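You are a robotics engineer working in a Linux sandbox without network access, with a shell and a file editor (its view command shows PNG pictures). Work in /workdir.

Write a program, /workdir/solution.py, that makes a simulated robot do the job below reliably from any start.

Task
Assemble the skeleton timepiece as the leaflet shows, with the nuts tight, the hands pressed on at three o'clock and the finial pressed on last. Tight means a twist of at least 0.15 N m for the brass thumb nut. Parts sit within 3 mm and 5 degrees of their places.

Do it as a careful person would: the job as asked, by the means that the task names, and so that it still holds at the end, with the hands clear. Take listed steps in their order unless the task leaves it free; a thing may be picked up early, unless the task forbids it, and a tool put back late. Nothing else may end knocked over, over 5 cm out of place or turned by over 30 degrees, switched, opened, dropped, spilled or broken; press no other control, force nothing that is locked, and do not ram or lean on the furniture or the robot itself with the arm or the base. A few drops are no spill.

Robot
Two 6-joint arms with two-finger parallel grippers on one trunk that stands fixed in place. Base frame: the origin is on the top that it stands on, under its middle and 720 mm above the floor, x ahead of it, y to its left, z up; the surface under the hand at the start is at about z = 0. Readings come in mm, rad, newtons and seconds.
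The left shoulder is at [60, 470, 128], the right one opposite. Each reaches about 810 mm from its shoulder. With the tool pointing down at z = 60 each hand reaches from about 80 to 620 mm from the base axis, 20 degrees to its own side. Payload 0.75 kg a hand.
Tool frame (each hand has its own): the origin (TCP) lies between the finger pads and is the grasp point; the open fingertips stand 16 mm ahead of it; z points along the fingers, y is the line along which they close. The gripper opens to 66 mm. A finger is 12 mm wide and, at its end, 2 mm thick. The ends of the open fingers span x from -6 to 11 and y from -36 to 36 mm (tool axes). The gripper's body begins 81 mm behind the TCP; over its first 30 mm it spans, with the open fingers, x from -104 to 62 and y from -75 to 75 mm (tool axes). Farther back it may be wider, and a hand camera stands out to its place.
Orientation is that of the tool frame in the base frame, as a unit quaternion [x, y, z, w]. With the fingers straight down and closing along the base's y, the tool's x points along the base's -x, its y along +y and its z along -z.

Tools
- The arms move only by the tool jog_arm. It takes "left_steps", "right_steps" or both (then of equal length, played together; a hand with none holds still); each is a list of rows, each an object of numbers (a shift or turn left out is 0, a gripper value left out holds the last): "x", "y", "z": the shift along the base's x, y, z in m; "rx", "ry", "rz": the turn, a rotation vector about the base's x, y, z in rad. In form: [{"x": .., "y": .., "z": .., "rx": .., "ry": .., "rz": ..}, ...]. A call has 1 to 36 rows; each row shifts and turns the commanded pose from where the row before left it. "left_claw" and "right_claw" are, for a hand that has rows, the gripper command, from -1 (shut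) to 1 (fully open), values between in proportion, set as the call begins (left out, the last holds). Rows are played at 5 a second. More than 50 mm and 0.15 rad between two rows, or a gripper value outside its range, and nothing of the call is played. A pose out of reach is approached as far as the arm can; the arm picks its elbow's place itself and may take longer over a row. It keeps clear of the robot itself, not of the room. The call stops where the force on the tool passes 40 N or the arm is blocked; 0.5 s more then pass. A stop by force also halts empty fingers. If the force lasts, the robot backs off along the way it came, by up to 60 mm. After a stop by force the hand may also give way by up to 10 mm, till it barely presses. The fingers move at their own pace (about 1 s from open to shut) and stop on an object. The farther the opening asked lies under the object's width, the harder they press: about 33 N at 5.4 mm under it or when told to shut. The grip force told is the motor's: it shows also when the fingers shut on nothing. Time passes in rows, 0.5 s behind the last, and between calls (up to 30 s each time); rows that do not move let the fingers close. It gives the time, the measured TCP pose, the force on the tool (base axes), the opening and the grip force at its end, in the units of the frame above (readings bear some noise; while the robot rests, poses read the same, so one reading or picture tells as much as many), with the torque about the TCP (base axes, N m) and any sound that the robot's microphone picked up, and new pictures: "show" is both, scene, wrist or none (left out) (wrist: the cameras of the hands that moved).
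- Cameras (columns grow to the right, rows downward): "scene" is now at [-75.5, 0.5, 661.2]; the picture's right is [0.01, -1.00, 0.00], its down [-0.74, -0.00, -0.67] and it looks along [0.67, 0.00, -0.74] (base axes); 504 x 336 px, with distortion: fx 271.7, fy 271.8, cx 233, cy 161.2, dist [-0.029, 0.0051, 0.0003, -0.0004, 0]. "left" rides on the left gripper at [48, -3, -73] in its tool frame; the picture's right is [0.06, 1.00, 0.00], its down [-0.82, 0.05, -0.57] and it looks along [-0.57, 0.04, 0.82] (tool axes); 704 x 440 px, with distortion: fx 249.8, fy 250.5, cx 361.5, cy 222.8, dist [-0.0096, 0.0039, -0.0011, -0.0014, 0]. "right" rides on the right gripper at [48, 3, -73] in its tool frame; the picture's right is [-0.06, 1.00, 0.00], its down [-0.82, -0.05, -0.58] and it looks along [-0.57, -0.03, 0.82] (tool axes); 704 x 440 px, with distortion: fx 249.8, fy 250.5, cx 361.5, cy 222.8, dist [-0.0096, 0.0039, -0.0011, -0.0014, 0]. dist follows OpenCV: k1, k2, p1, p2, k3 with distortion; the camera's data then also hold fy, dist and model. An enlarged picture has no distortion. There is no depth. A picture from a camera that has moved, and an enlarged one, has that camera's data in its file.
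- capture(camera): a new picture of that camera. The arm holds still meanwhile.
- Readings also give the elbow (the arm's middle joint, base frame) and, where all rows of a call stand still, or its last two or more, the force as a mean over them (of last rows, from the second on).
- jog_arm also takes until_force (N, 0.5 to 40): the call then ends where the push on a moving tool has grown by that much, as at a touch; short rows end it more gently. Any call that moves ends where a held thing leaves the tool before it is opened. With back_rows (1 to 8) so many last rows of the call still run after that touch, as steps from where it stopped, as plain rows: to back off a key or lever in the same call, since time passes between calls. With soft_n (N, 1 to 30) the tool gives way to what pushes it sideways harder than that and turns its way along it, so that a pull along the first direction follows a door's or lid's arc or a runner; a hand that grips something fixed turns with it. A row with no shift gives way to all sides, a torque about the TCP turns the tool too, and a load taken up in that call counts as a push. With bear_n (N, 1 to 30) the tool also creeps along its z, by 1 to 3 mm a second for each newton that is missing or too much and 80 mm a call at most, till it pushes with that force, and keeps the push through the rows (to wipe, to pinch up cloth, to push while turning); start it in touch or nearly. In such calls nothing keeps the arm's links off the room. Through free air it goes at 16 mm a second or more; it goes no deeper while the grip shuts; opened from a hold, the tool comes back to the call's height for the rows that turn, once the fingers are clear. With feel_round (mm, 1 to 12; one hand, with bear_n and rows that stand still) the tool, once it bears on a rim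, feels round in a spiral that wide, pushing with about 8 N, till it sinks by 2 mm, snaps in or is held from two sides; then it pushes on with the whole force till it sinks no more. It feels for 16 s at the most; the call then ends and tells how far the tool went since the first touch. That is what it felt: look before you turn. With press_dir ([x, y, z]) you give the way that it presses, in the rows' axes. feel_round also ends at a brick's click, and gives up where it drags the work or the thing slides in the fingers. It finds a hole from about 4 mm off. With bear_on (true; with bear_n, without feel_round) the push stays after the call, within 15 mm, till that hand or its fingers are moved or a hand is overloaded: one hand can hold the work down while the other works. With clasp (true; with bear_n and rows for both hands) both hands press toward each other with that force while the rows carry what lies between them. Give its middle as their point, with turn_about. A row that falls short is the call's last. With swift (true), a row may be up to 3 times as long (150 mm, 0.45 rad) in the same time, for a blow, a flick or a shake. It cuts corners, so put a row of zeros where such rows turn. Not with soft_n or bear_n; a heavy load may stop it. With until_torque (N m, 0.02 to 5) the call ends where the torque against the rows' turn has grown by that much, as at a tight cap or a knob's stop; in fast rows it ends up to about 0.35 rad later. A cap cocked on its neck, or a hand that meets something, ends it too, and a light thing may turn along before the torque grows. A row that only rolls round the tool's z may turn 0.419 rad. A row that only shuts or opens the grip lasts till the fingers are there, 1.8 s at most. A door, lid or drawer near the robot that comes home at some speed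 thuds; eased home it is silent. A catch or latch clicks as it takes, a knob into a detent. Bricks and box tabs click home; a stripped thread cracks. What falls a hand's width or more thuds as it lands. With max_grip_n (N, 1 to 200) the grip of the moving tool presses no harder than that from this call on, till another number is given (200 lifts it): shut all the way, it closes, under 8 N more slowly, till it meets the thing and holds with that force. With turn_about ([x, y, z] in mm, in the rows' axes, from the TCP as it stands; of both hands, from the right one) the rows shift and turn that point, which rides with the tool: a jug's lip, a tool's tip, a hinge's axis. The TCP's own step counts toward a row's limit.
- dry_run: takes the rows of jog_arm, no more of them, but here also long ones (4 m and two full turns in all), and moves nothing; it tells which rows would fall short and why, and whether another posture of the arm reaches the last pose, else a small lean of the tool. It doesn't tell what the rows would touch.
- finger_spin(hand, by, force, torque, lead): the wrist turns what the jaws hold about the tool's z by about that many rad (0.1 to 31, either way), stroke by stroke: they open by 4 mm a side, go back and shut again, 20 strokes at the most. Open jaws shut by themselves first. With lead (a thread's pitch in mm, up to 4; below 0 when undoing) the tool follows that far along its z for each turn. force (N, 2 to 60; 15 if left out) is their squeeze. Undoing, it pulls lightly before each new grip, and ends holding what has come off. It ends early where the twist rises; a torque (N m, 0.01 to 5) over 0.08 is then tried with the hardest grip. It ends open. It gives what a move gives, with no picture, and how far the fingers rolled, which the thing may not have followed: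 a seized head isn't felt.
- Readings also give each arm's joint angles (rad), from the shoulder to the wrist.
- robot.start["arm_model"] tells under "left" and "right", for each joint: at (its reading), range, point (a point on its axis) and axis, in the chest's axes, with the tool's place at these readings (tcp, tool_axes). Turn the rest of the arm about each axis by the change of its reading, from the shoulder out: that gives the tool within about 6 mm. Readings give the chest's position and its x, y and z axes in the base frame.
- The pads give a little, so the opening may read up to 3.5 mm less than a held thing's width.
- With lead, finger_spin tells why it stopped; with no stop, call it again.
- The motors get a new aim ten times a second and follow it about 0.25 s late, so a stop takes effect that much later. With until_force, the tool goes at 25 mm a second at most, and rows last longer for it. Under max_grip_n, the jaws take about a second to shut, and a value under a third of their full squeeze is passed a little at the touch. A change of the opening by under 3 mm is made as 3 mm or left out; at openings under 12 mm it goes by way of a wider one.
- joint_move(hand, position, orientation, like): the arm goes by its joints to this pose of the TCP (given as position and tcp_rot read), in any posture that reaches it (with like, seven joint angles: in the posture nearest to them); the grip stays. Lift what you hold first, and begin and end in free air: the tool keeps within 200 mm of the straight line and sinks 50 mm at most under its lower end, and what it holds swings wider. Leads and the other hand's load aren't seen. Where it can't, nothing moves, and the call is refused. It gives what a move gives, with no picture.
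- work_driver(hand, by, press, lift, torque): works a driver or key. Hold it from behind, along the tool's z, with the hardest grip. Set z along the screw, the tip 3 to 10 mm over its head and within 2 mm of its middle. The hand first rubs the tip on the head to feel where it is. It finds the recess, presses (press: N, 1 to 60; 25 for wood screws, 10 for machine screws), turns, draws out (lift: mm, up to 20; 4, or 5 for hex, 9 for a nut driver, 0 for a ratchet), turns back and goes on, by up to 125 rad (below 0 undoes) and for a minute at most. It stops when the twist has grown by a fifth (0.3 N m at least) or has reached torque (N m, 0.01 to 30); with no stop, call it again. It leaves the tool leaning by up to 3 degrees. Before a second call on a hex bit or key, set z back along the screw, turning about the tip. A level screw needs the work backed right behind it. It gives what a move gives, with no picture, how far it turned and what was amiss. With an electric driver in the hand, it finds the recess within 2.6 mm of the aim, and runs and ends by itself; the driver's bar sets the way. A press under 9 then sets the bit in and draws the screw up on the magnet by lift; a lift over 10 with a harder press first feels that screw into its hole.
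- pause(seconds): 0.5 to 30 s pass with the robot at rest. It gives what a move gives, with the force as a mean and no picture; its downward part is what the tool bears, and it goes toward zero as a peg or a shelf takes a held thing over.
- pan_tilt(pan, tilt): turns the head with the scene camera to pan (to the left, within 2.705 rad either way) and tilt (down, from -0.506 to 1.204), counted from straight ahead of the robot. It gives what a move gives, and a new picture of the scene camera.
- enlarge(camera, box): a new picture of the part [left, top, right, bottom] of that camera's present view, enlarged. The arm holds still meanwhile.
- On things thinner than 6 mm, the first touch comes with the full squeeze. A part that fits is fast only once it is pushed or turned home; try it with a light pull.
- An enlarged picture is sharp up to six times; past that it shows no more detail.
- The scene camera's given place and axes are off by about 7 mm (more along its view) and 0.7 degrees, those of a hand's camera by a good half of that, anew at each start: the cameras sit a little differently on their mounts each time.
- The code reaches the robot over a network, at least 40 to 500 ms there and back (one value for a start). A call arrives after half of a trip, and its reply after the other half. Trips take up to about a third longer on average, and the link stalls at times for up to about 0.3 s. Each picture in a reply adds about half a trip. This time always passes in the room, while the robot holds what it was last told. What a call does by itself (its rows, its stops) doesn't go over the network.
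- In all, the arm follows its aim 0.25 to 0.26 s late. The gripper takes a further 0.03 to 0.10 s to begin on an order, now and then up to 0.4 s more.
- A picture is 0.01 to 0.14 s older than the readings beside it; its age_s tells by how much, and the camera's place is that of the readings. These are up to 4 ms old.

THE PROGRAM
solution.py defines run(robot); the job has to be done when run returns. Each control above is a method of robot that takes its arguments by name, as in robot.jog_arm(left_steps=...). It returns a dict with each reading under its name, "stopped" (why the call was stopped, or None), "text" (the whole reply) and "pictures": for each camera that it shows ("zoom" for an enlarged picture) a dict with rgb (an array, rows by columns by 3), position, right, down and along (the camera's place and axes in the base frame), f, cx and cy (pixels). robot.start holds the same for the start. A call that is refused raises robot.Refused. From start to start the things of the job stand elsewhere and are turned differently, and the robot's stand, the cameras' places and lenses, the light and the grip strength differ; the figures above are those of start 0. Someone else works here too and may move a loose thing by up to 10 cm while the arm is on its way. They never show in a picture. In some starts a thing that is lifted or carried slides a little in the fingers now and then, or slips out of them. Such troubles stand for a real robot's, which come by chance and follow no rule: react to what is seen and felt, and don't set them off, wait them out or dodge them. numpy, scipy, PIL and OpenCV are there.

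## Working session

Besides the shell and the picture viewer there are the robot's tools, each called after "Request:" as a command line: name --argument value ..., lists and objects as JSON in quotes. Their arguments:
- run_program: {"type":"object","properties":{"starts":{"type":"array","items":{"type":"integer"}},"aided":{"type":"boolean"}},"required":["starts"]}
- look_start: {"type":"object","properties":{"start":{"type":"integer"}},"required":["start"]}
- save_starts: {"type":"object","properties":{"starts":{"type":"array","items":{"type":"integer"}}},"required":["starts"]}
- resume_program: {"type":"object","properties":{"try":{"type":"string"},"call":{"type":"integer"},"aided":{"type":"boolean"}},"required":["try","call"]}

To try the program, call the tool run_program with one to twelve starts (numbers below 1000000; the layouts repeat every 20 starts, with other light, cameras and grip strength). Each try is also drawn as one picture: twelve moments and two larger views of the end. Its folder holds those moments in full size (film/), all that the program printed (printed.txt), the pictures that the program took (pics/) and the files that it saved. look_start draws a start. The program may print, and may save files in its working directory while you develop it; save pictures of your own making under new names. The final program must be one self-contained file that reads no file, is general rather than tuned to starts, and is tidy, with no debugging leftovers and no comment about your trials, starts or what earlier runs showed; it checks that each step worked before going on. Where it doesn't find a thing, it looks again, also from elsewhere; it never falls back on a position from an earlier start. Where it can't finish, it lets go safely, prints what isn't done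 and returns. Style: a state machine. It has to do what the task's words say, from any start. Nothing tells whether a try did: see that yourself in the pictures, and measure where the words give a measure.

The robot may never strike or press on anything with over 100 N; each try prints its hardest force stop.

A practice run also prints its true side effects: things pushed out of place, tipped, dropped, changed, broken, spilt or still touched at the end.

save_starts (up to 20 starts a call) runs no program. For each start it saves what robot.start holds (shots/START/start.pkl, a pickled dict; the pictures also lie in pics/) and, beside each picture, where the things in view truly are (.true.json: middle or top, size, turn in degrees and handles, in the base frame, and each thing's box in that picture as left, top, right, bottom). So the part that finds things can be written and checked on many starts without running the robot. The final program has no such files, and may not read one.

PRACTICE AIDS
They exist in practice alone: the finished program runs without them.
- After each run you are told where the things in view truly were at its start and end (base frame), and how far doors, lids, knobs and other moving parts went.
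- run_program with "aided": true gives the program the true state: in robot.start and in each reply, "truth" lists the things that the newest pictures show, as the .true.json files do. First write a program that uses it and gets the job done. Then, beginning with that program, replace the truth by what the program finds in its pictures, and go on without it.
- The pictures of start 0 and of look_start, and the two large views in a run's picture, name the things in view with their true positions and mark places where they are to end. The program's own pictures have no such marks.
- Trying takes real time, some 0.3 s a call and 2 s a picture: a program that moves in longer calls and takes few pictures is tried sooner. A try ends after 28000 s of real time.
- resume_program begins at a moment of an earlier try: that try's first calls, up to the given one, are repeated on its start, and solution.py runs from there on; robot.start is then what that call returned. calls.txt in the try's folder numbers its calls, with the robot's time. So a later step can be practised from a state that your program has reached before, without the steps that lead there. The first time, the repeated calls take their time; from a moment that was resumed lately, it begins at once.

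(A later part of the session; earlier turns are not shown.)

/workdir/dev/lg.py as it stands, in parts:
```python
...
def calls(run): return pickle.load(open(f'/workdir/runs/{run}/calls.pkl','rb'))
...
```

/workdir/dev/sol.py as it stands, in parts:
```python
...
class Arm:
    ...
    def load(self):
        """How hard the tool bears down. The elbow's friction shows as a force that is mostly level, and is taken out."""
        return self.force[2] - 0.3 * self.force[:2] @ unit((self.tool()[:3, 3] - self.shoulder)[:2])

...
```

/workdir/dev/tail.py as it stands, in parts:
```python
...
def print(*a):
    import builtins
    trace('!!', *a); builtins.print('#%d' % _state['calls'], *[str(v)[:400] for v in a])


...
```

```bash
cd /workdir && ls runs | tail -20; cat dev/p.sh; cat dev/tail.py; sh dev/p.sh 043_start32 1140 1420 190
```

```text
040_start17
040_start2
040_start4
041_start0
042_start20
042_start23
042_start25
042_start26
042_start27
042_start28
042_start29
042_start31
043_start21
043_start22
043_start24
043_start30
043_start32
043_start33
043_start36
043_start37
#!/bin/bash
awk -v a=$2 -v b=$3 '{n=substr($1,2)+0} n>=a&&n<=b' /workdir/runs/$1/trace.txt | cut -c1-${4:-165}


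# ======================================================= DEV TAIL (not part of the final program)
import pickle as _pk, sys as _sys, time as _time, traceback as _tb
np.set_printoptions(suppress=True, linewidth=170, precision=2)
_LOG, _CALLS = [], []
STOP, FRAGILE, _MINUTES = map(int, open('/workdir/dev/stop.txt').read().split())
_NAMES = {'hour hand': 'short hour pointer', 'minute hand': 'long minute pointer', 'finial': 'brass finial'}
Job._defaults = dict(faults=[], plate_in_doubt=False, done=0, mishaps=0, searches=0, regrips=0, relays=0)
_state = dict(calls=0, truth=None, t=0, wall=_time.time())


class _Spy:
    def __init__(self, robot):
        self._r = robot; self.start = robot.start; self.Refused = robot.Refused

    def __getattr__(self, name):
        f = getattr(self._r, name)

        def call(**kw):
            if _time.time() - _state['wall'] > 60 * _MINUTES: raise TimeoutError('dev time limit')
            r = f(**kw); _state['calls'] += 1; _state['t'] = r.get('t', _state['t'])
            if r.get('truth'): _state['truth'] = r['truth']
            if r.get('stopped'): trace('!! stopped', name, r['stopped'][:150])
            _state['last'] = r
            if name not in ('enlarge', 'capture'): _CALLS.append((_state['calls'], name, {k: v for k, v in kw.items() if 'steps' not in k}, r.get('text', '')))
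            odd = [l for l in r.get('text', '').splitlines() if any(w in l.lower() for w in ('sound', 'click', 'snap', 'thud', 'crack', 'heard'))]
            if odd: trace('sound', odd, {k: v for k, v in r.items() if 'sound' in k or 'heard' in k})
            return r
        return call


_picture = Arm.picture


def trace(*a):
    line = ' '.join(map(str, ['#%d' % _state['calls']] + ['%.2f' % v if isinstance(v, float) else np.round(v, 1) if isinstance(v, np.ndarray) else v for v in a]))
    open('trace.txt', 'a').write(' '.join(line.split()).replace('[ ', '[') + '\n')


def print(*a):
    import builtins
    trace('!!', *a); builtins.print('#%d' % _state['calls'], *[str(v)[:400] for v in a])


def _tr(name, near=None):
    T = [t for t in _state['truth'] or [] if t['name'] == name and (near is None or np.hypot(*(np.array(t['centre']) - near)[:2]) < 25)]
    return [(t['centre'], t['yaw'], t['tilt']) for t in T]


def mark(*items):
    """Notes shapes to draw on the newest logged picture."""
    _LOG[-1].setdefault('marks', []).extend((k.name, T.copy()) for k, T in items)


def _flush():
    import os
    k = _state.setdefault('file', 0)
    with open('log%02d.pkl' % k, 'ab') as f: _pk.dump(_LOG, f)
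    if os.path.getsize('log%02d.pkl' % k) > 30e6: _state['file'] += 1
    _LOG.clear()


def _logged(self, X=None, masked=True):
    p = _picture(self, X, masked); d = dict(list(_state['last']['pictures'].values())[0])
    d['rgb'] = cv2.imencode('.jpg', d['rgb'], [cv2.IMWRITE_JPEG_QUALITY, 97, cv2.IMWRITE_JPEG_SAMPLING_FACTOR, cv2.IMWRITE_JPEG_SAMPLING_FACTOR_444])[1]; _flush()
    _LOG.append(dict(tag=_sys._getframe(1).f_code.co_name, call=_state['calls'], side=self.side, data=d, camera=p.camera, wide=X is None, q=self.q.copy(), aim=self.aim.copy(),
                     tool=self.tool(), opening=self.opening, mat=self.mat, mount=self.mount, errors=self.errors.copy(), blocked=cv2.imencode('.png', p.blocked)[1], truth=_state['last'].get('truth'), X=X))
    return p


Arm.picture = _logged
_run = run
_BYNAME = {k.name: k for k in KINDS + [BRIDGE, PLATE]}


def _dump(o):
    """Plain-data copy of the job (classes by name), so that it pickles whatever the module is called."""
    memo = {}
    def go(o):
        if id(o) in memo: return memo[id(o)]
        if isinstance(o, Enum): return ('__E', o.name)
        if isinstance(o, Kind): return ('__K', o.name)
        if isinstance(o, Step): return ('__S', LEAFLET.index(o))
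        if isinstance(o, (list, tuple)): return type(o)(go(v) for v in o)
        if isinstance(o, dict): return {go(k): go(v) for k, v in o.items()}
        if type(o).__name__ in globals() and hasattr(o, '__dict__') and globals()[type(o).__name__] is type(o):
            d = memo[id(o)] = {'__class': type(o).__name__}
            d.update({k: go(v) for k, v in o.__dict__.items() if k not in ('robot', 'tone', 'slopes')})
            return d
        return o
    return go(o)


def _undump(o, robot):
    memo = {}
    def go(o):
        if id(o) in memo: return memo[id(o)]
        if isinstance(o, tuple) and len(o) == 2 and isinstance(o[0], str) and o[0] == '__E': return State[o[1]]
        if isinstance(o, tuple) and len(o) == 2 and isinstance(o[0], str) and o[0] in ('__K', '__S'): return _BYNAME[o[1]] if o[0] == '__K' else LEAFLET[o[1]]
        if isinstance(o, (list, tuple)): return type(o)(go(v) for v in o)
        if isinstance(o, dict) and '__class' in o:
            x = memo[id(o)] = object.__new__(globals()[o['__class']])
            x.__dict__.update({k: go(v) for k, v in o.items() if k != '__class'})
            if isinstance(x, Arm): x.robot = robot
            if isinstance(x, Picture): x.slopes = {}
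            return x
        if isinstance(o, dict): return {go(k): go(v) for k, v in o.items()}
        return o
    return go(o)


def _snap(job, tag=''):
    import gzip
    with gzip.open('snap_%d.pkl' % _state['calls'], 'wb', 1) as f: _pk.dump(_dump(job), f)


def _resume(robot, run, call):
    import gzip
    _state['calls'] = call
    return _undump(_pk.load(gzip.open('/workdir/runs/%s/snap_%d.pkl' % (run, call))), robot)


def _snapping(name):
    f = getattr(Job, name, None)
    def g(self):
        _snap(self); _state['state'] = name
        open('snaps.txt', 'a').write('%d %s %s\n' % (_state['calls'], name, getattr(self, 'done', '')))
        return f(self)
    if f: setattr(Job, name, g)


for _n in ('choose', 'align', 'screw', 'press'): _snapping(_n)


def _job(robot):
    """The job and state of the snapshot named in dev/resume.txt."""
    run, call = open('/workdir/dev/resume.txt').read().split()[:2]
    job = Job.__new__(Job); job.__dict__.update(getattr(Job, '_defaults', {})); job.__dict__.update(_resume(robot, run, int(call)).__dict__)
    name = [l.split()[1] for l in open('/workdir/runs/%s/snaps.txt' % run) if l.split()[0] == call][-1]
    for o, d in (job.scene, dict(tried_grips=[])), (job.scout, dict(hunches=[], examined=[], last_seen={})), (job, dict(relays=0)):
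        o.__dict__ = {**d, **o.__dict__}
    if job.handling: job.handling.__dict__ = {**dict(genuine=True, origin=job.handling.part.T), **job.handling.__dict__}; job.handling.hold.kind = job.handling.kind
    for arm in job.scout.arms:
        if arm.side + '_position' in robot.start: arm.note(robot.start)
    return job, State[name.upper()]


def _main(robot):
    if '_experiment' in globals(): return _experiment(robot)
    if robot.start.get('t', 0) > 0.5:
        job, state = _job(robot); job.run(state)
    else: _run(robot)


def run(robot):
    t0 = _state['wall'] = _time.time()
    try:
        _main(_Spy(robot))
    except TimeoutError:
        print('time limit')
    except Exception:
        [print(l) for l in _tb.format_exc().splitlines()[-7:]]
    finally:
        _flush(); _pk.dump(_CALLS, open('calls.pkl', 'wb'))
        print('calls', _state['calls'], 'robot time', _state['t'], 'wall', round(_time.time() - t0), 'cpu', round(_time.process_time()))
#1140 shut 21.30 23.00 [-0.7 -1.5 -0.3] [1.6 0.7 -0.1]
#1141 wring 0.26 step 0.19 [14.1 9.8 -0.1] 21.60 [([456.0, 0.0, 94.0], 138.0, 0)]
#1142 wring 0.19 step 0.01 [13. 8.1 1.6] 21.60 [([456.0, 0.0, 94.0], 138.0, 0)]
#1143 wring 0.18 step 0.01 [13.5 10.1 1.1] 21.90 [([456.0, 0.0, 94.0], 138.0, 0)]
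#1147 plate 1.03 151 [1.2 -2.3 -0.6] [-0.3 -0.1 -1.1]
#1147 check 1.11 [-1. 0.4 -2.2] [0.3 0. 0. ] [([456.0, 0.0, 94.0], 138.0, 0)]
#1148 == clock face right relay cost 2.81 pitch -10 h 9.67 from [387.3 -227.7 15.7] 9 to [280. 50. 10.] 0
#1151 find 0.94 [385.4 -226.5 8.4] [-2.5 0.3 -0.8] 9.37
#1153 find 0.93 [384.9 -226.1 9.2] [-0.5 0.4 0.8] 9.24
#1156 reach 2 0.60 [0.7 0.8 2.5] 8.96
#1157 reach 2 0.60 [0.8 0.8 2.4] 14.10
#1158 reach 2 0 [0.8 0.9 2.3] 16.64
#1158 !! step 15, pick: the fingers were stopped on their way down
#1169 hunch clock face [385.7 -229.1 15.5] 9.12 0.81 0.77 [([388.0, -227.0, 18.0], -119.0, 9)]
#1169 == clock face right relay cost 2.91 pitch 10 h 9.67 from [385.7 -229.1 15.5] 9 to [280. 60. 10.] 0
#1172 find 0.93 [384.8 -229.1 8.7] [-1.5 -1. -0.2] 9.42
#1174 find 0.91 [385.4 -229.2 9.3] [0.7 -0.2 0.7] 9.46
#1176 reach 16.96 0.60 [-0.8 -0.4 1.2] 2.18
#1179 reach 0 0.60 [-0.3 0.1 -0.7] 2.27
#1180 shut 51.00 56 [0.5 -0.2 0.7] [1.3 -0.8 3.8]
#1182 held 0.89 pad [0.7 0.1 -0.7] turn [-0.1 -0.2 0. ] opening 51.00
#1191 == clock face left final cost 1.82 pitch 0 h 7.33 from [280. 60. 16.7] 0 to [395.8 87.2 85. ] 0
#1195 find 0.93 [277.3 60.5 9.3] [-2.7 0.5 -0.7] 0.29
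#1197 find 0.93 [277.6 61.1 9.4] [0.4 0.7 0.1] 0.34
#1199 shut 50.80 56 [-0.2 -0.2 -0.3] [-3.8 4.4 2.7]
#1201 held 0.92 pad [-1.7 0.1 -0.3] turn [-0.1 -0. 0. ] opening 50.80
#1204 plate 1.01 176 [0.8 0.5 -0.3] [-0.6 -0.2 -0.8]
#1204 offset [0.7 -2.9 22.7] tilt [0.6 -0.3 -0.4] [-9.5 9.6 -4. ]
#1206 offset [0.8 -0.6 12.5] tilt [-0.7 -0.2 0. ] [9.5 -11.9 1.2]
#1208 offset [0.6 -0.3 2.9] tilt [0. 0.4 0. ] [0.2 -0.6 1. ]
#1210 offset [-0.9 1.1 7.8] tilt [-0.1 0.5 0. ] [6.9 -5.6 -1.5]
#1212 offset [0.9 -1. 7.5] tilt [-0.6 -0. 0. ] [2.8 -1.7 -0.2]
#1214 offset [-0.7 -0. 7.3] tilt [-0.3 0.4 -0.2] [3. -3.7 1.3]
#1216 plate 0.60 78 [-0.2 0.9 -2.5] [-0.7 -0.2 -0.7]
#1216 offset [0.4 -1.4 -9.1] tilt [1.3 1.6 -0.2] [-1.4 3.3 -0.4]
#1218 plate 0.81 108 [0.2 -0.7 2. ] [-0.5 -0.3 -0.7]
#1218 offset [-0.1 -0.3 -29.3] tilt [-0.2 0.1 0. ] [10.4 -11.1 1. ]
#1220 offset [-0.2 -0.1 -36.3] tilt [0.5 -0.1 -0. ] [-1.2 1.7 6.1]
#1224 check 0.87 [-0.3 -0.6 0.6] [0.4 0.3 -0. ] [([395.0, 88.0, 91.0], -90.0, 0)]
#1225 == hour hand right relay cost 15.93 pitch 20 h 9.00 from [498.4 -109.2 15. ] 0 to [290. -60. 10.] 0
#1229 find 0.86 [497.2 -107.6 6.9] [-1.2 1.6 -3.1] 0.32
#1231 find 0.75 [495.6 -107.9 7.4] [-1.6 -0.4 0.5] 0.28
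#1234 shut 11.10 12.40 [-0.4 0.3 0.9] [-3.8 -2.4 2.3]
#1236 held 0.74 pad [-0.3 0.1 -0.5] turn [0.4 0. 1.1] opening 11.10
#1245 == hour hand left final cost 6.77 pitch 10 h 9.00 from [290. -60. 15.] 0 to [395.8 87.2 99. ] 0
#1249 find 0.62 [293.9 -64.9 8.9] [3.9 -4.9 -1.1] 0.36
#1251 find 0.64 [294.5 -64.7 9.3] [0.6 0.2 0.4] 0.44
#1253 reach 9.94 0.60 [-0.3 -0.3 -3.3] -4.99
#1256 reach 0 0.60 [-1.4 2.3 0.9] -3.97
#1257 reach 0 0.60 [0.4 -1. 1.2] -4.54
#1258 reach 0 0 [-0.5 2.1 -0.2] -1.96
#1259 shut 11.10 12.40 [1.5 2.8 -0.1] [-0.1 0.3 0. ]
#1261 held 0.50 pad [0.1 0.1 -0.4] turn [0. 0.1 -1.7] opening 11.10
#1264 held 0.38 pad [-0. -0.2 0.3] turn [0.2 0.4 -0.3] opening 11.10
#1264 !! step 16, align: the part is not seen in the fingers
#1266 held 0.46 pad [0.1 -0. -0.2] turn [0.1 -0. 0.1] opening 11.10
#1269 held 0.48 pad [0. 0. -0.] turn [0.1 0.1 -0.1] opening 11.10
#1282 == hour hand right final cost 19.82 pitch 40 h 9.00 from [294.5 -64.8 14.3] 0 to [395.6 87.9 99. ] 0
#1282 !! aim lost [-0. 0. -0.1 -0. 0. -0. ]
#1286 find 0.61 [287.5 -66.7 9.2] [-7. -2. -0.1] 0.46
#1288 find 0.63 [287.2 -67.2 9.7] [-0.3 -0.5 0.6] 0.90
#1290 shut 10.80 12.40 [1.4 -0.4 -0.4] [-1.7 -3.9 1.3]
#1292 held 0.77 pad [-1.1 0.3 -0.3] turn [11.1 -0.3 14.4] opening 10.80
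#1295 held 0.74 pad [-0.9 -0.6 2.3] turn [-3.7 -2.6 -4.9] opening 10.50
#1295 plate 0.94 132 [1.2 -2.4 -0.3] [0.2 0. -1. ]
#1295 offset [-4.6 7.3 21.1] tilt [5.5 13. 6.4] [-3.5 -4. -0.9]
#1297 offset [0.7 0.5 5.7] tilt [3.4 6.5 1. ] [0.6 -0.3 1.1]
#1299 held 0.80 pad [0.3 0.1 -0.8] turn [-0.2 -0.1 -0.6] opening 10.50
#1299 plate 0.80 147 [-0.8 1. -0.4] [0.1 -0.4 -1.2]
#1299 offset [-26.4 -31.6 -0.3] tilt [-2.1 -0.8 8.3] [5.4 6.1 2.6]
#1301 offset [-25.8 -32.3 2.5] tilt [-1.8 -1. 8.3] [10.8 12. 1.2]
#1303 offset [-27.6 -32.2 9.8] tilt [-1.8 -0.5 9. ] [-10.6 -12.5 -3.8]
#1305 offset [-27.5 -32.2 9.9] tilt [-1.9 -0.6 9.1] [-9.2 -11.5 -2.9]
#1307 offset [-27.8 -32.2 0.1] tilt [-2.6 -1.1 8.8] [11.3 13. 2.3]
#1309 offset [-28.3 -32.9 8.2] tilt [-2.1 -0.8 9.2] [9.6 11.4 0.3]
#1311 offset [-28.9 -33.5 6.8] tilt [-2.4 -1. 9.3] [-3.4 -3.7 -4.1]
#1313 offset [-28.1 -32.3 -4.2] tilt [-2.9 -1.4 8.9] [3.4 3.3 4.1]
#1315 plate 0.99 128 [-0.8 -0.2 -0.4] [0.1 -0.4 -1.2]
#1315 offset [-10.8 -2. -11.4] tilt [0.8 2.4 1.8] [-16.8 -24.6 5.5]
#1316 check 0.32 [2.7 1. 11.8] [-0.4 0.2 16.9] [([385.0, 81.0, 119.0], -87.0, 3)]
#1318 held 0.80 pad [0.1 0.5 -0.2] turn [8.6 0.1 11.5] opening 10.50
#1318 offset [-10.4 12.1 -9.8] tilt [1.7 3.9 -12.7] [7.9 14.3 0.8]
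#1319 check 0.29 [0.8 2.2 7.1] [0.2 -0.2 -15.8] [([383.0, 95.0, 121.0], -103.0, 5)]
#1321 offset [-5.1 5.4 -11.8] tilt [1.5 3.3 -3.2] [-12.9 -13.3 -2.1]
#1322 check 0.28 [-0.6 -0.3 1. ] [0.1 0.3 6.8] [([390.0, 88.0, 119.0], -93.0, 4)]
#1324 held 0.77 pad [-1. 0.3 2.2] turn [6.5 0.6 8.8] opening 10.80
#1324 offset [-5.3 8. -13.1] tilt [0.9 2.7 -10. ] [11.6 15. 4. ]
#1325 check 0.23 [-1.2 1. 1.6] [0.1 -0.1 -1. ] [([390.0, 89.0, 118.0], -99.0, 3)]
#1327 held 0.77 pad [1. 0.4 -1.8] turn [3.9 -0.7 5.4] opening 10.80
#1327 offset [-5.1 6.1 -12.6] tilt [-0.3 2.3 -6.6] [-10.7 -9.4 -1.4]
#1328 check 0.31 [-4.6 0.3 -1. ] [0. -0.2 16. ] [([390.0, 88.0, 118.0], -96.0, 2)]
#1330 held 0.75 pad [-0.2 0.8 -0.3] turn [12.9 1.9 18. ] opening 10.80
#1330 offset [-3.8 5.9 -20.7] tilt [-1.3 0.1 -19.8] [13.6 20.5 -0.1]
#1331 check 0.29 [0.3 0.5 9.6] [-0. -0.2 -10.8] [([390.0, 90.0, 110.0], -110.0, 0)]
#1333 held 0.76 pad [-0.9 0.2 1.6] turn [4.5 -0.2 6.3] opening 10.80
#1333 offset [-5.3 6.6 -21.2] tilt [-1.5 -0.1 -9.1] [-13.8 -11.8 -3.5]
#1334 check 0.59 [-1.7 -3.6 7.8] [0.4 0. -16.5] [([389.0, 88.0, 110.0], -99.0, 0)]
#1336 held 0.74 pad [-0.1 -0.3 0.8] turn [-1. -0.9 -3.5] opening 11.10
#1336 offset [-6.5 6.9 -21.8] tilt [1.6 4.4 1. ] [-6. -2.7 -0.8]
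#1337 check 0.37 [-0.2 -0.1 8.8] [-0.4 -0.1 -7.3] [([389.0, 87.0, 109.0], -86.0, 3)]
#1339 held 0.82 pad [1.4 -0.8 -0.8] turn [-7.8 -1.2 -10. ] opening 10.80
#1339 offset [-5.8 6.1 -22. ] tilt [5.5 7. 11.6] [-13.7 -11.5 -4.3]
#1341 offset [-5.6 5.9 -24.4] tilt [5.5 6.9 12.2] [2.7 6.7 5.1]
#1342 push 0 sunk 3.38 load 7.11 [-10.9 -10.2 2.8] [([390.0, 88.0, 103.0], -77.0, 7)]
#1343 held 0.79 pad [-0.8 -0. -0. ] turn [-0.2 1. 1. ] opening 10.80
#1343 offset [-5.5 6. -27.5] tilt [6.6 4.2 11.9] [-10.9 -10.2 2.8]
#1344 check 0.46 [1.1 -2.2 2.5] [0.1 0.2 10.2] [([390.0, 88.0, 103.0], -77.0, 7)]
#1346 held 0.81 pad [-0. -0.1 -0.5] turn [-0.4 1.3 -2.5] opening 10.50
#1346 offset [-5.1 5.7 -27.5] tilt [2.7 3.7 3.7] [11.1 15.1 4.1]
#1347 check 0.65 [-2.8 -4.3 0.4] [0.4 0.7 8.3] [([390.0, 88.0, 103.0], -84.0, 4)]
#1349 held 0.82 pad [-0.3 0.2 0.3] turn [0.6 0.9 1.3] opening 10.50
#1349 offset [-5. 6.5 -27.8] tilt [2.7 2.9 0.1] [11. 16. 3.3]
#1350 check 0.69 [-2.9 -4.1 0.3] [0.5 0.5 2.2] [([390.0, 89.0, 103.0], -90.0, 4)]
#1352 offset [-5. 6.6 -27.9] tilt [2.1 2.4 -0.8] [11.2 15.1 2.9]
#1353 check 0.78 [-3.3 -4.2 0.2] [0.5 0.4 0.1] [([390.0, 89.0, 103.0], -92.0, 4)]
#1354 push 1 sunk 4.90 load 1.11 [2.7 10. 4.1] [([390.0, 88.0, 103.0], -89.0, 4)]
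#1355 held 0.82 pad [-0.8 -0. -0.5] turn [-0.2 -1.1 0. ] opening 10.80
#1355 offset [-4.8 6.2 -27.6] tilt [4. 2. 1.2] [2.7 10. 4.1]
#1356 check 0.63 [-3. -4.4 0.5] [0.7 0.4 -2.3] [([390.0, 88.0, 103.0], -89.0, 4)]
#1358 offset [-4.9 6.1 -27.5] tilt [3.7 2.6 0.7] [-10.2 -5.5 7.1]
#1359 check 0.62 [-1.6 -3.9 1. ] [0.5 0.5 1. ] [([391.0, 88.0, 103.0], -87.0, 4)]
#1360 push 2 sunk 6.07 load 11.46 [-7.6 -1.9 9.8] [([391.0, 88.0, 103.0], -86.0, 4)]
#1361 held 0.81 pad [-0.9 -0. -0.6] turn [-0.1 -0.9 0.5] opening 10.80
#1361 offset [-4.8 5.9 -27.4] tilt [4.8 2.3 1.4] [-7.6 -1.9 9.8]
#1362 check 0.53 [3. -2.2 3. ] [1. -0.4 -1.1] [([391.0, 88.0, 103.0], -86.0, 4)]
#1364 held 0.72 pad [-0.1 0.1 -0.3] turn [0.4 1.3 0.1] opening 10.50
#1364 offset [-5.1 5.4 -27.7] tilt [1.5 1.4 -2. ] [-7. -0.1 9.5]
#1365 check 0.48 [-0.9 -3.1 1. ] [0.4 -0.2 5.1] [([390.0, 88.0, 103.0], -87.0, 2)]
#1367 offset [-5. 5.5 -27.5] tilt [1.3 0.8 0.7] [12.9 22.8 9.7]
#1368 check 0.68 [-3.2 -4.4 0.3] [0.7 -0.2 -1.5] [([390.0, 88.0, 103.0], -90.0, 2)]
#1370 offset [-5.1 5.6 -27.6] tilt [1.6 0.7 0.2] [-5.8 -0.2 8.7]
#1371 check 0.64 [0.5 -3.2 1.6] [0.7 -0.3 -3.3] [([390.0, 88.0, 103.0], -88.0, 2)]
#1373 held 0.65 pad [-0. -0. -0.] turn [0.2 -0.1 0.1] opening 10.50
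#1373 offset [-5.3 5.5 -27.6] tilt [1.7 0.9 -0.8] [-7.1 0. 9.9]
#1377 check 0.38 [1.1 -0.6 8.8] [0.2 -0.1 2.6] [([391.0, 91.0, 103.0], -87.0, 0)]
#1380 plate 0.72 127 [3.2 1.4 -1.6] [0. 0. -0.8]
#1380 check 0.28 [1.9 0.7 -1.8] [-0.1 -0.3 18.3] [([391.0, 91.0, 103.0], -87.0, 0)]
#1383 plate 0.79 131 [-2.9 0.1 1.8] [-0.1 -0.1 -0.9]
#1383 check 0.25 [0.4 0.4 5.9] [0. -0. -0.3] [([391.0, 91.0, 103.0], -87.0, 0)]
#1383 !! step 16, check: the part is not seen on its post
```

```bash
cd /workdir && python - <<'E'
import pickle
C=pickle.load(open('runs/043_start32/calls.pkl','rb'))
for c in C:
    if 1293<=c[0]<=1303: print(c[0],c[1],c[2]); print('   ',c[3][:700].replace('\n',' | '))
E
cat dev/v2.py; cd dev; python v2.py 043_start32 1249 1299 4 480
```

```text
1293 jog_arm {}
    t: 1674.9 | left_position: [274.9, 395.4, 269.4] | left_tcp_rot: [0.144, 0.989, -0.034, -0.006] | left_wrist_force: [2.0, -1.0, 1.1] | left_torque: [0.08, 0.02, 0.06] | left_grip_width: 65.9 | left_gripper_force: 0.1 | left_joint angles: [0.276, -0.426, 0.0, 1.854, 0.068, 1.716, -0.003] | left_elbow: [-6.8, 489.0, 425.9] | right_position: [397.5, 84.0, 166.6] | right_tcp_rot: [0.841, -0.387, -0.266, -0.269] | right_wrist_force: [-7.9, -7.5, -0.7] | right_torque: [-0.15, 0.05, 0.01] | right_grip_width: 10.5 | right_gripper_force: 30.5 | right_joint angles: [0.831, 0.927, 0.0, 0.482, 0.688, 1.363, -1.464] | right_elbow: [245.9, -266.1, 260.9] | right joints allow a turn about the tool's z of: [4.538, -1.571] | chest position: [0
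1294 jog_arm {}
    t: 1675.9 | left_position: [274.8, 395.5, 269.4] | left_tcp_rot: [0.144, 0.989, -0.034, -0.006] | left_wrist_force: [2.2, -1.7, 0.7] | left_torque: [0.05, 0.0, 0.0] | left_grip_width: 65.9 | left_gripper_force: 0.1 | left_joint angles: [0.276, -0.426, 0.0, 1.854, 0.068, 1.716, -0.003] | left_elbow: [-6.8, 489.0, 425.9] | right_position: [392.0, 88.5, 167.3] | right_tcp_rot: [0.841, -0.377, -0.275, -0.274] | right_wrist_force: [-3.5, -4.0, -0.9] | right_torque: [-0.08, -0.02, 0.09] | right_grip_width: 10.5 | right_gripper_force: 29.6 | right_joint angles: [0.838, 0.934, 0.0, 0.476, 0.71, 1.363, -1.48] | right_elbow: [245.0, -265.1, 259.2] | right joints allow a turn about the tool's z of: [4.538, -1.571] | chest position: [0.0,
1296 jog_arm {}
    t: 1679.6 | left_position: [274.8, 395.5, 269.4] | left_tcp_rot: [0.144, 0.989, -0.034, -0.006] | left_wrist_force: [1.7, -1.6, 0.7] | left_torque: [0.04, 0.01, 0.06] | left_grip_width: 65.9 | left_gripper_force: 0.1 | left_joint angles: [0.274, -0.426, 0.0, 1.854, 0.068, 1.716, -0.003] | left_elbow: [-6.8, 489.0, 425.9] | right_position: [397.3, 84.1, 154.3] | right_tcp_rot: [0.825, -0.447, -0.256, -0.234] | right_wrist_force: [0.6, -0.3, 1.1] | right_torque: [0.02, 0.04, 0.13] | right_grip_width: 10.5 | right_gripper_force: 30.0 | right_joint angles: [0.848, 0.958, 0.0, 0.433, 0.614, 1.391, -1.302] | right_elbow: [244.9, -260.1, 251.9] | right joints allow a turn about the tool's z of: [4.363, -1.745] | chest position: [0.0,
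1298 jog_arm {}
    t: 1682.5 | left_position: [274.7, 395.6, 269.4] | left_tcp_rot: [0.144, 0.989, -0.034, -0.006] | left_wrist_force: [2.0, -0.8, -0.5] | left_torque: [0.01, 0.04, 0.04] | left_grip_width: 65.9 | left_gripper_force: 0.2 | left_joint angles: [0.274, -0.426, 0.0, 1.854, 0.068, 1.716, -0.003] | left_elbow: [-6.8, 489.0, 425.9] | right_position: [372.0, 57.2, 146.3] | right_tcp_rot: [0.849, -0.429, -0.274, -0.143] | right_wrist_force: [5.4, 6.1, 2.6] | right_torque: [0.05, 0.06, -0.1] | right_grip_width: 10.5 | right_gripper_force: 29.4 | right_joint angles: [0.848, 0.972, 0.0, 0.396, 0.609, 1.604, -1.285] | right_elbow: [245.8, -259.0, 248.0] | right joints allow a turn about the tool's z of: [4.363, -1.745] | chest position: [0.0,
1300 jog_arm {}
    t: 1684.4 | left_position: [274.7, 395.6, 269.4] | left_tcp_rot: [0.144, 0.989, -0.034, -0.006] | left_wrist_force: [0.9, -1.5, 0.6] | left_torque: [0.02, 0.0, 0.05] | left_grip_width: 65.9 | left_gripper_force: 0.1 | left_joint angles: [0.274, -0.426, 0.0, 1.854, 0.068, 1.716, -0.005] | left_elbow: [-6.8, 489.0, 425.9] | right_position: [372.0, 56.8, 148.6] | right_tcp_rot: [0.849, -0.429, -0.273, -0.146] | right_wrist_force: [10.8, 12.0, 1.2] | right_torque: [-0.03, 0.04, -0.05] | right_grip_width: 10.5 | right_gripper_force: 30.1 | right_joint angles: [0.848, 0.956, 0.0, 0.421, 0.607, 1.59, -1.292] | right_elbow: [245.0, -259.9, 253.1] | right joints allow a turn about the tool's z of: [4.363, -1.745] | chest position: [0.0
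1302 jog_arm {}
    t: 1685.9 | left_position: [274.5, 395.5, 269.2] | left_tcp_rot: [0.144, 0.989, -0.034, -0.005] | left_wrist_force: [1.8, -0.8, 0.1] | left_torque: [0.04, -0.01, 0.02] | left_grip_width: 65.9 | left_gripper_force: 0.0 | left_joint angles: [0.274, -0.426, 0.0, 1.854, 0.068, 1.716, -0.005] | left_elbow: [-6.8, 489.0, 425.9] | right_position: [370.0, 56.7, 155.7] | right_tcp_rot: [0.85, -0.423, -0.276, -0.149] | right_wrist_force: [-10.6, -12.5, -3.8] | right_torque: [0.06, -0.16, 0.03] | right_grip_width: 10.5 | right_gripper_force: 29.7 | right_joint angles: [0.848, 0.956, 0.0, 0.4, 0.616, 1.607, -1.29] | right_elbow: [245.0, -259.9, 253.1] | right joints allow a turn about the tool's z of: [4.363, -1.745] | chest position: [0.
"""v2.py RUN first last [cols width]: logged pictures between two call numbers, with their marks"""
from lg import *
B={k.name:k for k in KINDS+[BRIDGE,PLATE]}
L=load(sys.argv[1]); a,b=int(sys.argv[2]),int(sys.argv[3]); ims=[]
for e in L:
    if a<=e['call']<=b:
        M=e.get('marks',[]); p=pic(e); im=p.rgb[:,:,::-1].copy()
        if max(im.shape)<900: im=cv2.resize(im,None,fx=1,fy=1)
        for k,(n,T) in enumerate(M):
            for u in Outline(p,PLATE_MARKS if n=='plate' else B[n].solids,T,[(B[m].solids,U) for m,U in M if m!=n]).uv: cv2.circle(im,tuple(np.round(u*4).astype(int)),4,[(255,0,255),(0,255,0),(0,0,255)][k%3],-1,cv2.LINE_AA,2)
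        cv2.putText(im,'%d %s'%(e['call'],e['tag']),(3,22),0,.8,(0,255,255),2); ims.append(im)
cols=int(sys.argv[4]) if len(sys.argv)>4 else 3
sheet(ims,cols,int(sys.argv[5]) if len(sys.argv)>5 else 1900//cols)
```

View /workdir/view/m.png

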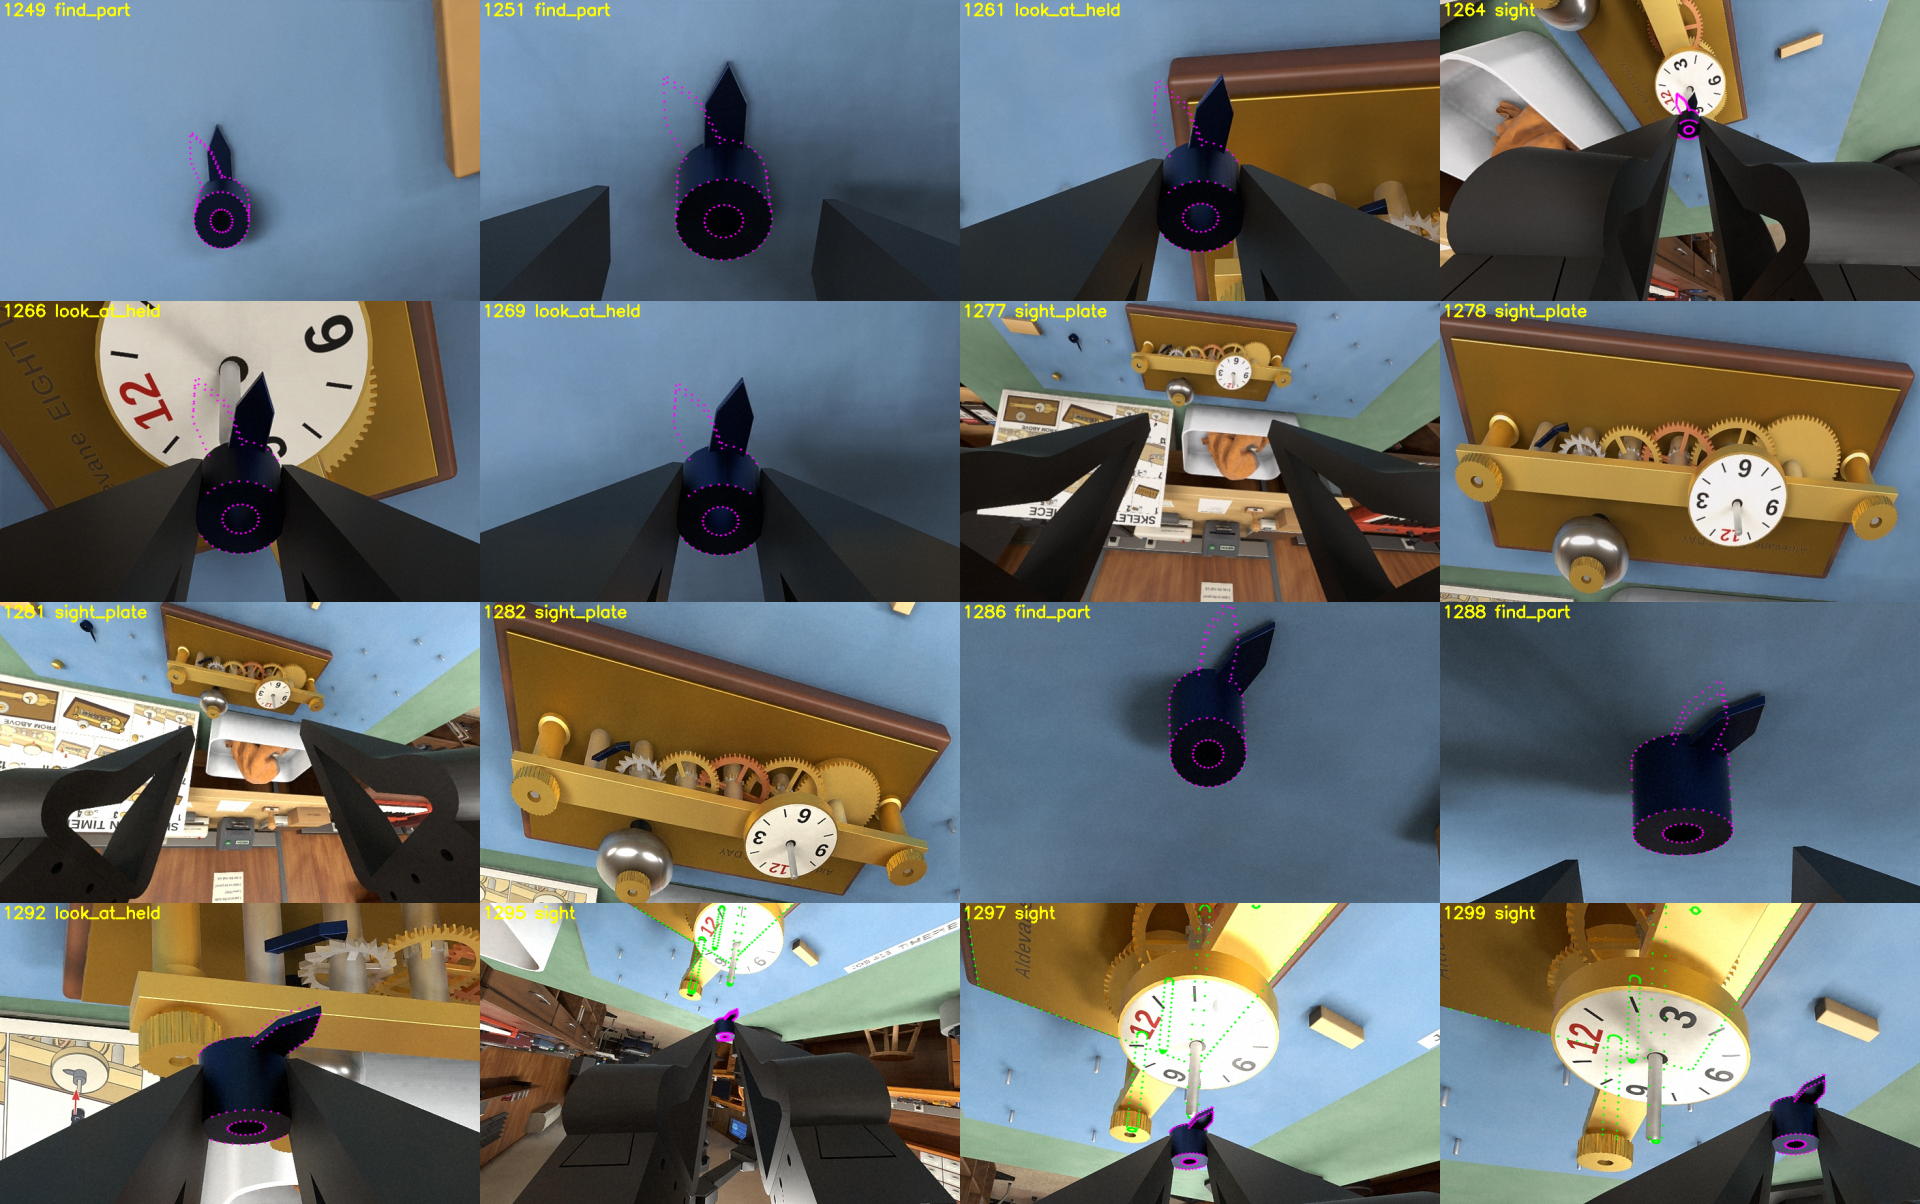

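```bash
cd /workdir && sh dev/p.sh 043_start37 1085 1260 190
```

```text
#1085 check 0.92 [-0.7 -0.5 -0.2] [0.2 0.1 -0.5] [([396.0, 38.0, 91.0], -91.0, 0)]
#1086 == hour hand right final cost 11.06 pitch 40 h 9.00 from [362.5 -191.2 15. ] 0 to [400.2 42.2 99. ] 0
#1089 find 0.83 [362.4 -190.6 9.8] [-0.1 0.6 -0.2] 0.20
#1091 find 0.81 [361.8 -190.4 9.9] [-0.6 0.2 0.1] 0.24
#1094 reach 0 0.60 [-0.1 -0.7 1.5] -4.11
#1095 reach 0 0.60 [-0.2 1. 1.1] -3.06
#1096 shut 10.60 12.40 [0.1 1.8 -1.2] [-0.4 1.6 0.3]
#1098 held 0.75 pad [-0.9 -0.3 -0.4] turn [1.1 -0. 1.6] opening 10.60
#1101 held 0.82 pad [-0.1 -0.2 0.7] turn [0.2 -0. 0.1] opening 10.60
#1101 plate 0.92 149 [0.9 -1.2 0.6] [0.4 0.5 0.8]
#1101 offset [-1.2 2.3 24.5] tilt [1.1 0.1 -0.2] [12.4 13.7 2. ]
#1103 offset [-0.3 0.2 4.6] tilt [-0.2 -0.4 -0.6] [0.8 1.1 3.9]
#1105 offset [-1.4 0.5 -0.8] tilt [-1.1 -0.4 -0.4] [1.6 1. 8.3]
#1105 stir
#1107 offset [-1.1 1.8 -15.3] tilt [-1.4 -1.2 -0.6] [5.4 7.1 2.7]
#1109 offset [-0.8 1.8 -17.2] tilt [-0.2 0.5 0.3] [14.6 16.8 -0.4]
#1110 check 0.76 [-1.7 -0.7 9.8] [-0.2 0.3 0.4] [([396.0, 32.0, 115.0], -89.0, 1)]
#1112 offset [-0.6 1.9 -19. ] tilt [0.4 0.8 0.1] [13.1 14.4 1.3]
#1113 check 0.78 [-1.4 -0.1 8.2] [0.3 1.1 0.1] [([397.0, 32.0, 113.0], -89.0, 2)]
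#1115 offset [0. 1.4 -22.3] tilt [0.2 0.3 0.1] [1.8 2.6 3.7]
#1118 offset [-0.2 1.2 -26.4] tilt [-0.5 0.8 0.5] [4. 6.8 -3.5]
#1119 push 0 sunk -0.61 load -4.98 [7.3 13.9 -0.3] [([397.0, 32.0, 105.0], -88.0, 2)]
#1120 push 1 sunk 1.76 load 2.54 [2.1 10.9 5.6] [([397.0, 32.0, 105.0], -86.0, 1)]
#1121 held 0.68 pad [-2.8 -0.1 -0.4] turn [-0.7 -1.9 0.1] opening 10.60
#1121 offset [0.6 1. -27.1] tilt [3.3 -0.4 2.3] [2.1 10.9 5.6]
#1122 plate 0.58 81 [-0.2 0.1 -0.1] [-0.1 -0.2 0.3]
#1122 check 0.73 [0. 0.6 0.7] [0.5 0.4 4.7] [([397.0, 32.0, 105.0], -86.0, 1)]
#1124 held 0.67 pad [0.2 0.2 -0.9] turn [-0.8 -1.2 0.8] opening 10.60
#1124 offset [0.4 0.3 -26.4] tilt [0.9 0.5 0.3] [14.9 22.4 10.5]
#1125 check 0.76 [0.3 -0.1 0.8] [0.3 0.2 0.7] [([396.0, 32.0, 105.0], -90.0, 1)]
#1126 push 2 sunk 3.38 load 3.24 [10.5 20.9 10.2] [([397.0, 32.0, 105.0], -86.0, 3)]
#1127 push 3 sunk 4.64 load 7.34 [5.9 15.6 12.2] [([397.0, 31.0, 105.0], -82.0, 3)]
#1128 held 0.75 pad [-5.1 -0.3 0. ] turn [-3.3 -2.6 -5.3] opening 10.30
#1128 offset [0.3 0.3 -26.5] tilt [3. 0.4 7.6] [5.9 15.6 12.2]
#1129 plate 0.58 86 [1.5 -2.6 -2.2] [-0.5 -0. 0.2]
#1129 check 0.74 [0.2 0.2 1.7] [1.1 0.3 10.4] [([399.0, 32.0, 105.0], -66.0, 1)]
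#1130 !! stopped jog_arm stopped in row 1 (right hand): the held thing left the tool; the commanded pose is now the measured one
#1134 plate 0.56 113 [-0.8 2.3 1.6] [-0.4 0. 0.1]
#1134 check 0.75 [-1.1 -0.2 1.3] [0.3 0. 22.7] [([398.0, 33.0, 105.0], -68.0, 0)]
#1138 plate 0.74 122 [-2.4 0. 2.4] [-0.4 -0.3 0.1]
#1138 check 0.82 [-0.6 4.2 -2.1] [0.5 -0.1 11.8] [([398.0, 33.0, 105.0], -68.0, 0)]
#1142 find 0.82 [400.4 43.7 99.8] [-2. 1.8 1.4] 0.14
#1144 find 0.73 [400.2 43.4 99.8] [-0.3 -0.3 -0. ] 0.24
#1146 reach 9.21 0.60 [-38.3 -28.3 6.7] -9.58
#1147 reach 9.21 0.60 [-38.9 -28.5 7. ] -9.44
#1148 reach 9.21 0 [-40.9 -29.2 8.3] -9.12
#1150 reach 2 0.60 [-41.2 -29.8 15.2] -7.68
#1151 reach 2 0.60 [-40.9 -29.9 15.1] -6.39
#1152 reach 2 0 [-40.8 -29.9 15.1] -7.64
#1152 !! step 16, regrip: the fingers were stopped on their way down
#1158 plate 0.36 151 [7.3 2.2 3.5] [0. -0.4 0.4]
#1158 !! step 16, check: the plate is not where it was
#1172 plate 0.83 138 [3.4 -0.4 -0.8] [0.1 -0.8 11.9]
#1172 check 0.65 [0.1 0.4 1.7] [-0.9 0.1 12.3] [([367.0, 16.0, 105.0], -55.0, 0)]
#1176 find 0.76 [367.2 26.8 99.9] [-0.1 1.6 0. ] 0.06
#1178 find 0.73 [367.3 26.8 100.2] [0.1 0.1 0.3] 0.16
#1180 reach 9.07 0.60 [-25.4 -34.4 10.7] 1.40
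#1181 reach 9.07 0.60 [-24.1 -33.3 8. ] -0.74
#1182 reach 9.07 0 [-24.6 -33. 5.5] -2.78
#1184 reach 2 0.60 [-24.6 -32.9 12.6] -1.35
#1185 reach 2 0.60 [-24.5 -32.7 12.9] -0.26
#1186 reach 2 0 [-23.6 -33.2 18.9] 0.59
#1186 !! step 16, regrip: the fingers were stopped on their way down
#1192 plate 0.86 146 [5.2 -0.8 -0.2] [0.1 -0.1 11.8]
#1192 check 0.68 [1. 2.9 -1.4] [0.7 -0.7 23.4] [([369.0, 16.0, 105.0], -48.0, 0)]
#1196 find 0.61 [368.4 26.3 99.6] [-3.1 2. 2.1] 0.44
#1198 find 0.63 [369. 26.1 99.8] [0.6 -0.2 0.2] 0.13
#1200 reach 2 0.60 [-9.9 -10. 11.7] -9.68
#1201 reach 2 0.60 [-10.6 -8.8 16.9] -7.23
#1202 reach 2 0 [-10.6 -8.9 17. ] -7.09
#1202 !! step 16, regrip: the fingers were stopped on their way down
#1208 plate 0.86 142 [4.6 -1.7 -2.1] [-0. -0.5 11.7]
#1208 check 0.68 [-0.3 -1. 2.8] [-0.7 0.2 26.9] [([368.0, 15.0, 105.0], -47.0, 0)]
#1212 find 0.74 [367.3 25.3 100.1] [0.2 1.5 0.4] 0.06
#1214 find 0.75 [367.1 25.4 99.9] [-0.1 0.1 -0.1] 0.10
#1216 reach 9.08 0.60 [-43.1 -69.8 19.4] 0.81
#1217 reach 9.08 0.60 [-43.2 -69.8 19.3] 0.71
#1218 reach 9.08 0 [-41.5 -70.8 17.4] -0.38
#1220 reach 2 0.60 [-41.5 -70.8 24.4] -0.87
#1221 reach 2 0.60 [-41.6 -70.8 24.4] 0.24
#1222 reach 2 0 [-41.6 -70.8 24.3] 0.05
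#1222 !! step 16, regrip: the fingers were stopped on their way down
#1228 plate 0.81 141 [3.1 -1.3 -0.3] [-0.1 -0.2 12.3]
#1228 check 0.69 [0.3 -0.1 1.6] [-0.4 0. 26. ] [([368.0, 15.0, 105.0], -47.0, 0)]
```

```bash
cd /workdir && for r in runs/042_start2[036] runs/043_start*; do echo "--- $r"; grep -E "== (hour|minute|finial)|sound|tamp|!! step 1[678]" $r/trace.txt | cut -c1-150 | head -24; done
```

```text
--- runs/042_start20
#1210 == hour hand right relay cost 4.84 pitch 10 h 9.00 from [499. -159.5 15. ] 0 to [290. -10. 10.] 0
#1232 == hour hand left final cost 6.70 pitch -10 h 9.00 from [290. -10. 15.] 0 to [388.1 40.5 99. ] 0
#1264 sound ['heard: snap'] {'heard': 'snap'}
#1269 == minute hand right relay cost 3.97 pitch 0 h 6.33 from [425.7 -288.9 15. ] 0 to [280. 0. 10.] 0
#1290 == minute hand left final cost 6.21 pitch 0 h 6.33 from [280. 0. 15.] 0 to [388.1 40.5 109. ] 0
#1319 sound ['heard: snap'] {'heard': 'snap'}
#1324 == finial right final cost 5.63 pitch 20 h 8.00 from [506.9 -344.5 16.5] 0 to [388.1 40.5 119. ] 0
#1356 sound ['heard: snap'] {'heard': 'snap'}
--- runs/042_start23
#992 == hour hand right relay cost 4.90 pitch 0 h 9.00 from [368.2 -213.7 15. ] 0 to [300. -10. 10.] 0
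#1012 == hour hand right final cost 8.45 pitch 20 h 9.00 from [300. -10. 15.] 0 to [401.8 38.6 99. ] 0
#1053 sound ['heard: snap'] {'heard': 'snap'}
#1058 == minute hand right relay cost 44.82 pitch 10 h 9.00 from [510.3 -396.8 5. ] 0 to [290. 0. 10.] 0
#1080 == minute hand left final cost 6.51 pitch -10 h 9.00 from [290. 0. 15.] 0 to [401.8 38.6 109. ] 0
#1115 sound ['heard: snap'] {'heard': 'snap'}
#1120 == finial right final cost 5.91 pitch 20 h 8.00 from [489.7 -321.5 16.5] 0 to [401.8 38.6 119. ] 0
#1155 sound ['heard: snap'] {'heard': 'snap'}
--- runs/042_start26
#1129 == hour hand right relay cost 6.07 pitch 10 h 9.00 from [494.5 -163.1 15. ] 0 to [290. -10. 10.] 0
#1151 == hour hand left final cost 7.24 pitch -10 h 9.00 from [290. -10. 15.] 0 to [390.3 38.4 99. ] 0
#1189 sound ['heard: snap'] {'heard': 'snap'}
#1194 == minute hand right final cost 50.50 pitch -20 h 9.75 from [512.2 -400.5 5. ] 0 to [390.3 38.4 109. ] 0
#1263 tamp 20.00 [-0.3 -0.7 10.5] [([405.0, 37.0, 115.0], -90.0, 0)]
#1266 sound ['heard: snap'] {'heard': 'snap'}
#1273 == finial right final cost 5.58 pitch 20 h 8.00 from [476.3 -323.1 16.5] 0 to [390.3 38.4 119. ] 0
#1311 sound ['heard: snap'] {'heard': 'snap'}
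--- runs/043_start21
#1066 == hour hand right final cost 8.37 pitch 20 h 9.00 from [410.1 -191.1 15. ] 0 to [400.7 36.7 99. ] 0
#1106 sound ['heard: snap'] {'heard': 'snap'}
#1114 == minute hand right final cost 7.97 pitch -30 h 9.00 from [370.5 -259.1 15. ] 0 to [400.7 36.7 109. ] 0
#1165 tamp 20.00 [0.7 0. 11.1] [([405.0, 38.0, 115.0], -91.0, 0)]
#1167 sound ['heard: snap'] {'heard': 'snap'}
#1174 == finial right relay cost 39.95 pitch 80 h 8.00 from [501.8 -397.9 6.6] 92 to [297. 108.8 13.3] 30
#1207 == finial left final cost 4.67 pitch 10 h 8.00 from [294.4 110.7 16.5] 0 to [400.7 36.7 119. ] 0
#1243 sound ['heard: snap'] {'heard': 'snap'}
--- runs/043_start22
#957 == hour hand right final cost 8.96 pitch 20 h 9.00 from [381.1 -190.2 15. ] 0 to [401.6 40.9 99. ] 0
#999 sound ['heard: snap'] {'heard': 'snap'}
#1004 == minute hand right relay cost 3.85 pitch 0 h 6.33 from [441.5 -329.9 15. ] 0 to [290. 0. 10.] 0
#1025 == minute hand left final cost 6.60 pitch -10 h 9.00 from [290. 0. 15.] 0 to [401.6 40.9 109. ] 0
#1080 tamp 10.00 [-0.7 -2.4 12.1] []
#1083 sound ['heard: snap'] {'heard': 'snap'}
#1090 == finial right final cost 6.19 pitch 20 h 8.00 from [479.5 -319.9 16.5] 0 to [401.6 40.9 119. ] 0
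#1131 sound ['heard: snap'] {'heard': 'snap'}
--- runs/043_start24
--- runs/043_start30
#1168 == hour hand right relay cost 4.88 pitch 10 h 9.00 from [424.4 -178.4 15. ] 0 to [290. -10. 10.] 0
#1188 == hour hand left final cost 6.97 pitch 0 h 9.00 from [290. -10. 15.] 0 to [390.3 39.8 99. ] 0
#1225 sound ['heard: snap'] {'heard': 'snap'}
#1237 == minute hand right final cost 16.06 pitch -20 h 9.00 from [460.9 -379.3 15. ] 0 to [389.6 41.2 109. ] 0
#1278 sound ['heard: snap'] {'heard': 'snap'}
#1291 == finial right final cost 5.64 pitch 20 h 8.00 from [501.1 -316.5 16.5] 0 to [393.8 37.9 119. ] 0
#1337 sound ['heard: snap'] {'heard': 'snap'}
--- runs/043_start32
#1225 == hour hand right relay cost 15.93 pitch 20 h 9.00 from [498.4 -109.2 15. ] 0 to [290. -60. 10.] 0
#1245 == hour hand left final cost 6.77 pitch 10 h 9.00 from [290. -60. 15.] 0 to [395.8 87.2 99. ] 0
#1264 !! step 16, align: the part is not seen in the fingers
#1282 == hour hand right final cost 19.82 pitch 40 h 9.00 from [294.5 -64.8 14.3] 0 to [395.6 87.9 99. ] 0
#1383 !! step 16, check: the part is not seen on its post
--- runs/043_start33
--- runs/043_start36
#1009 == hour hand right relay cost 4.59 pitch 0 h 9.00 from [445.4 -196.8 15. ] 0 to [290. -10. 10.] 0
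#1029 == hour hand left final cost 6.72 pitch -10 h 9.00 from [290. -10. 15.] 0 to [388.7 39.9 99. ] 0
#1068 sound ['heard: snap'] {'heard': 'snap'}
#1073 == minute hand right final cost 16.48 pitch -20 h 9.75 from [420.3 -262.2 15. ] 0 to [388.7 39.9 109. ] 0
#1131 sound ['heard: snap'] {'heard': 'snap'}
#1136 == finial right final cost 5.59 pitch 20 h 8.00 from [474.9 -347.2 16.5] 0 to [388.7 39.9 119. ] 0
#1172 sound ['heard: snap'] {'heard': 'snap'}
--- runs/043_start37
#1086 == hour hand right final cost 11.06 pitch 40 h 9.00 from [362.5 -191.2 15. ] 0 to [400.2 42.2 99. ] 0
#1152 !! step 16, regrip: the fingers were stopped on their way down
#1158 !! step 16, check: the plate is not where it was
#1186 !! step 16, regrip: the fingers were stopped on their way down
#1202 !! step 16, regrip: the fingers were stopped on their way down
#1222 !! step 16, regrip: the fingers were stopped on their way down
```

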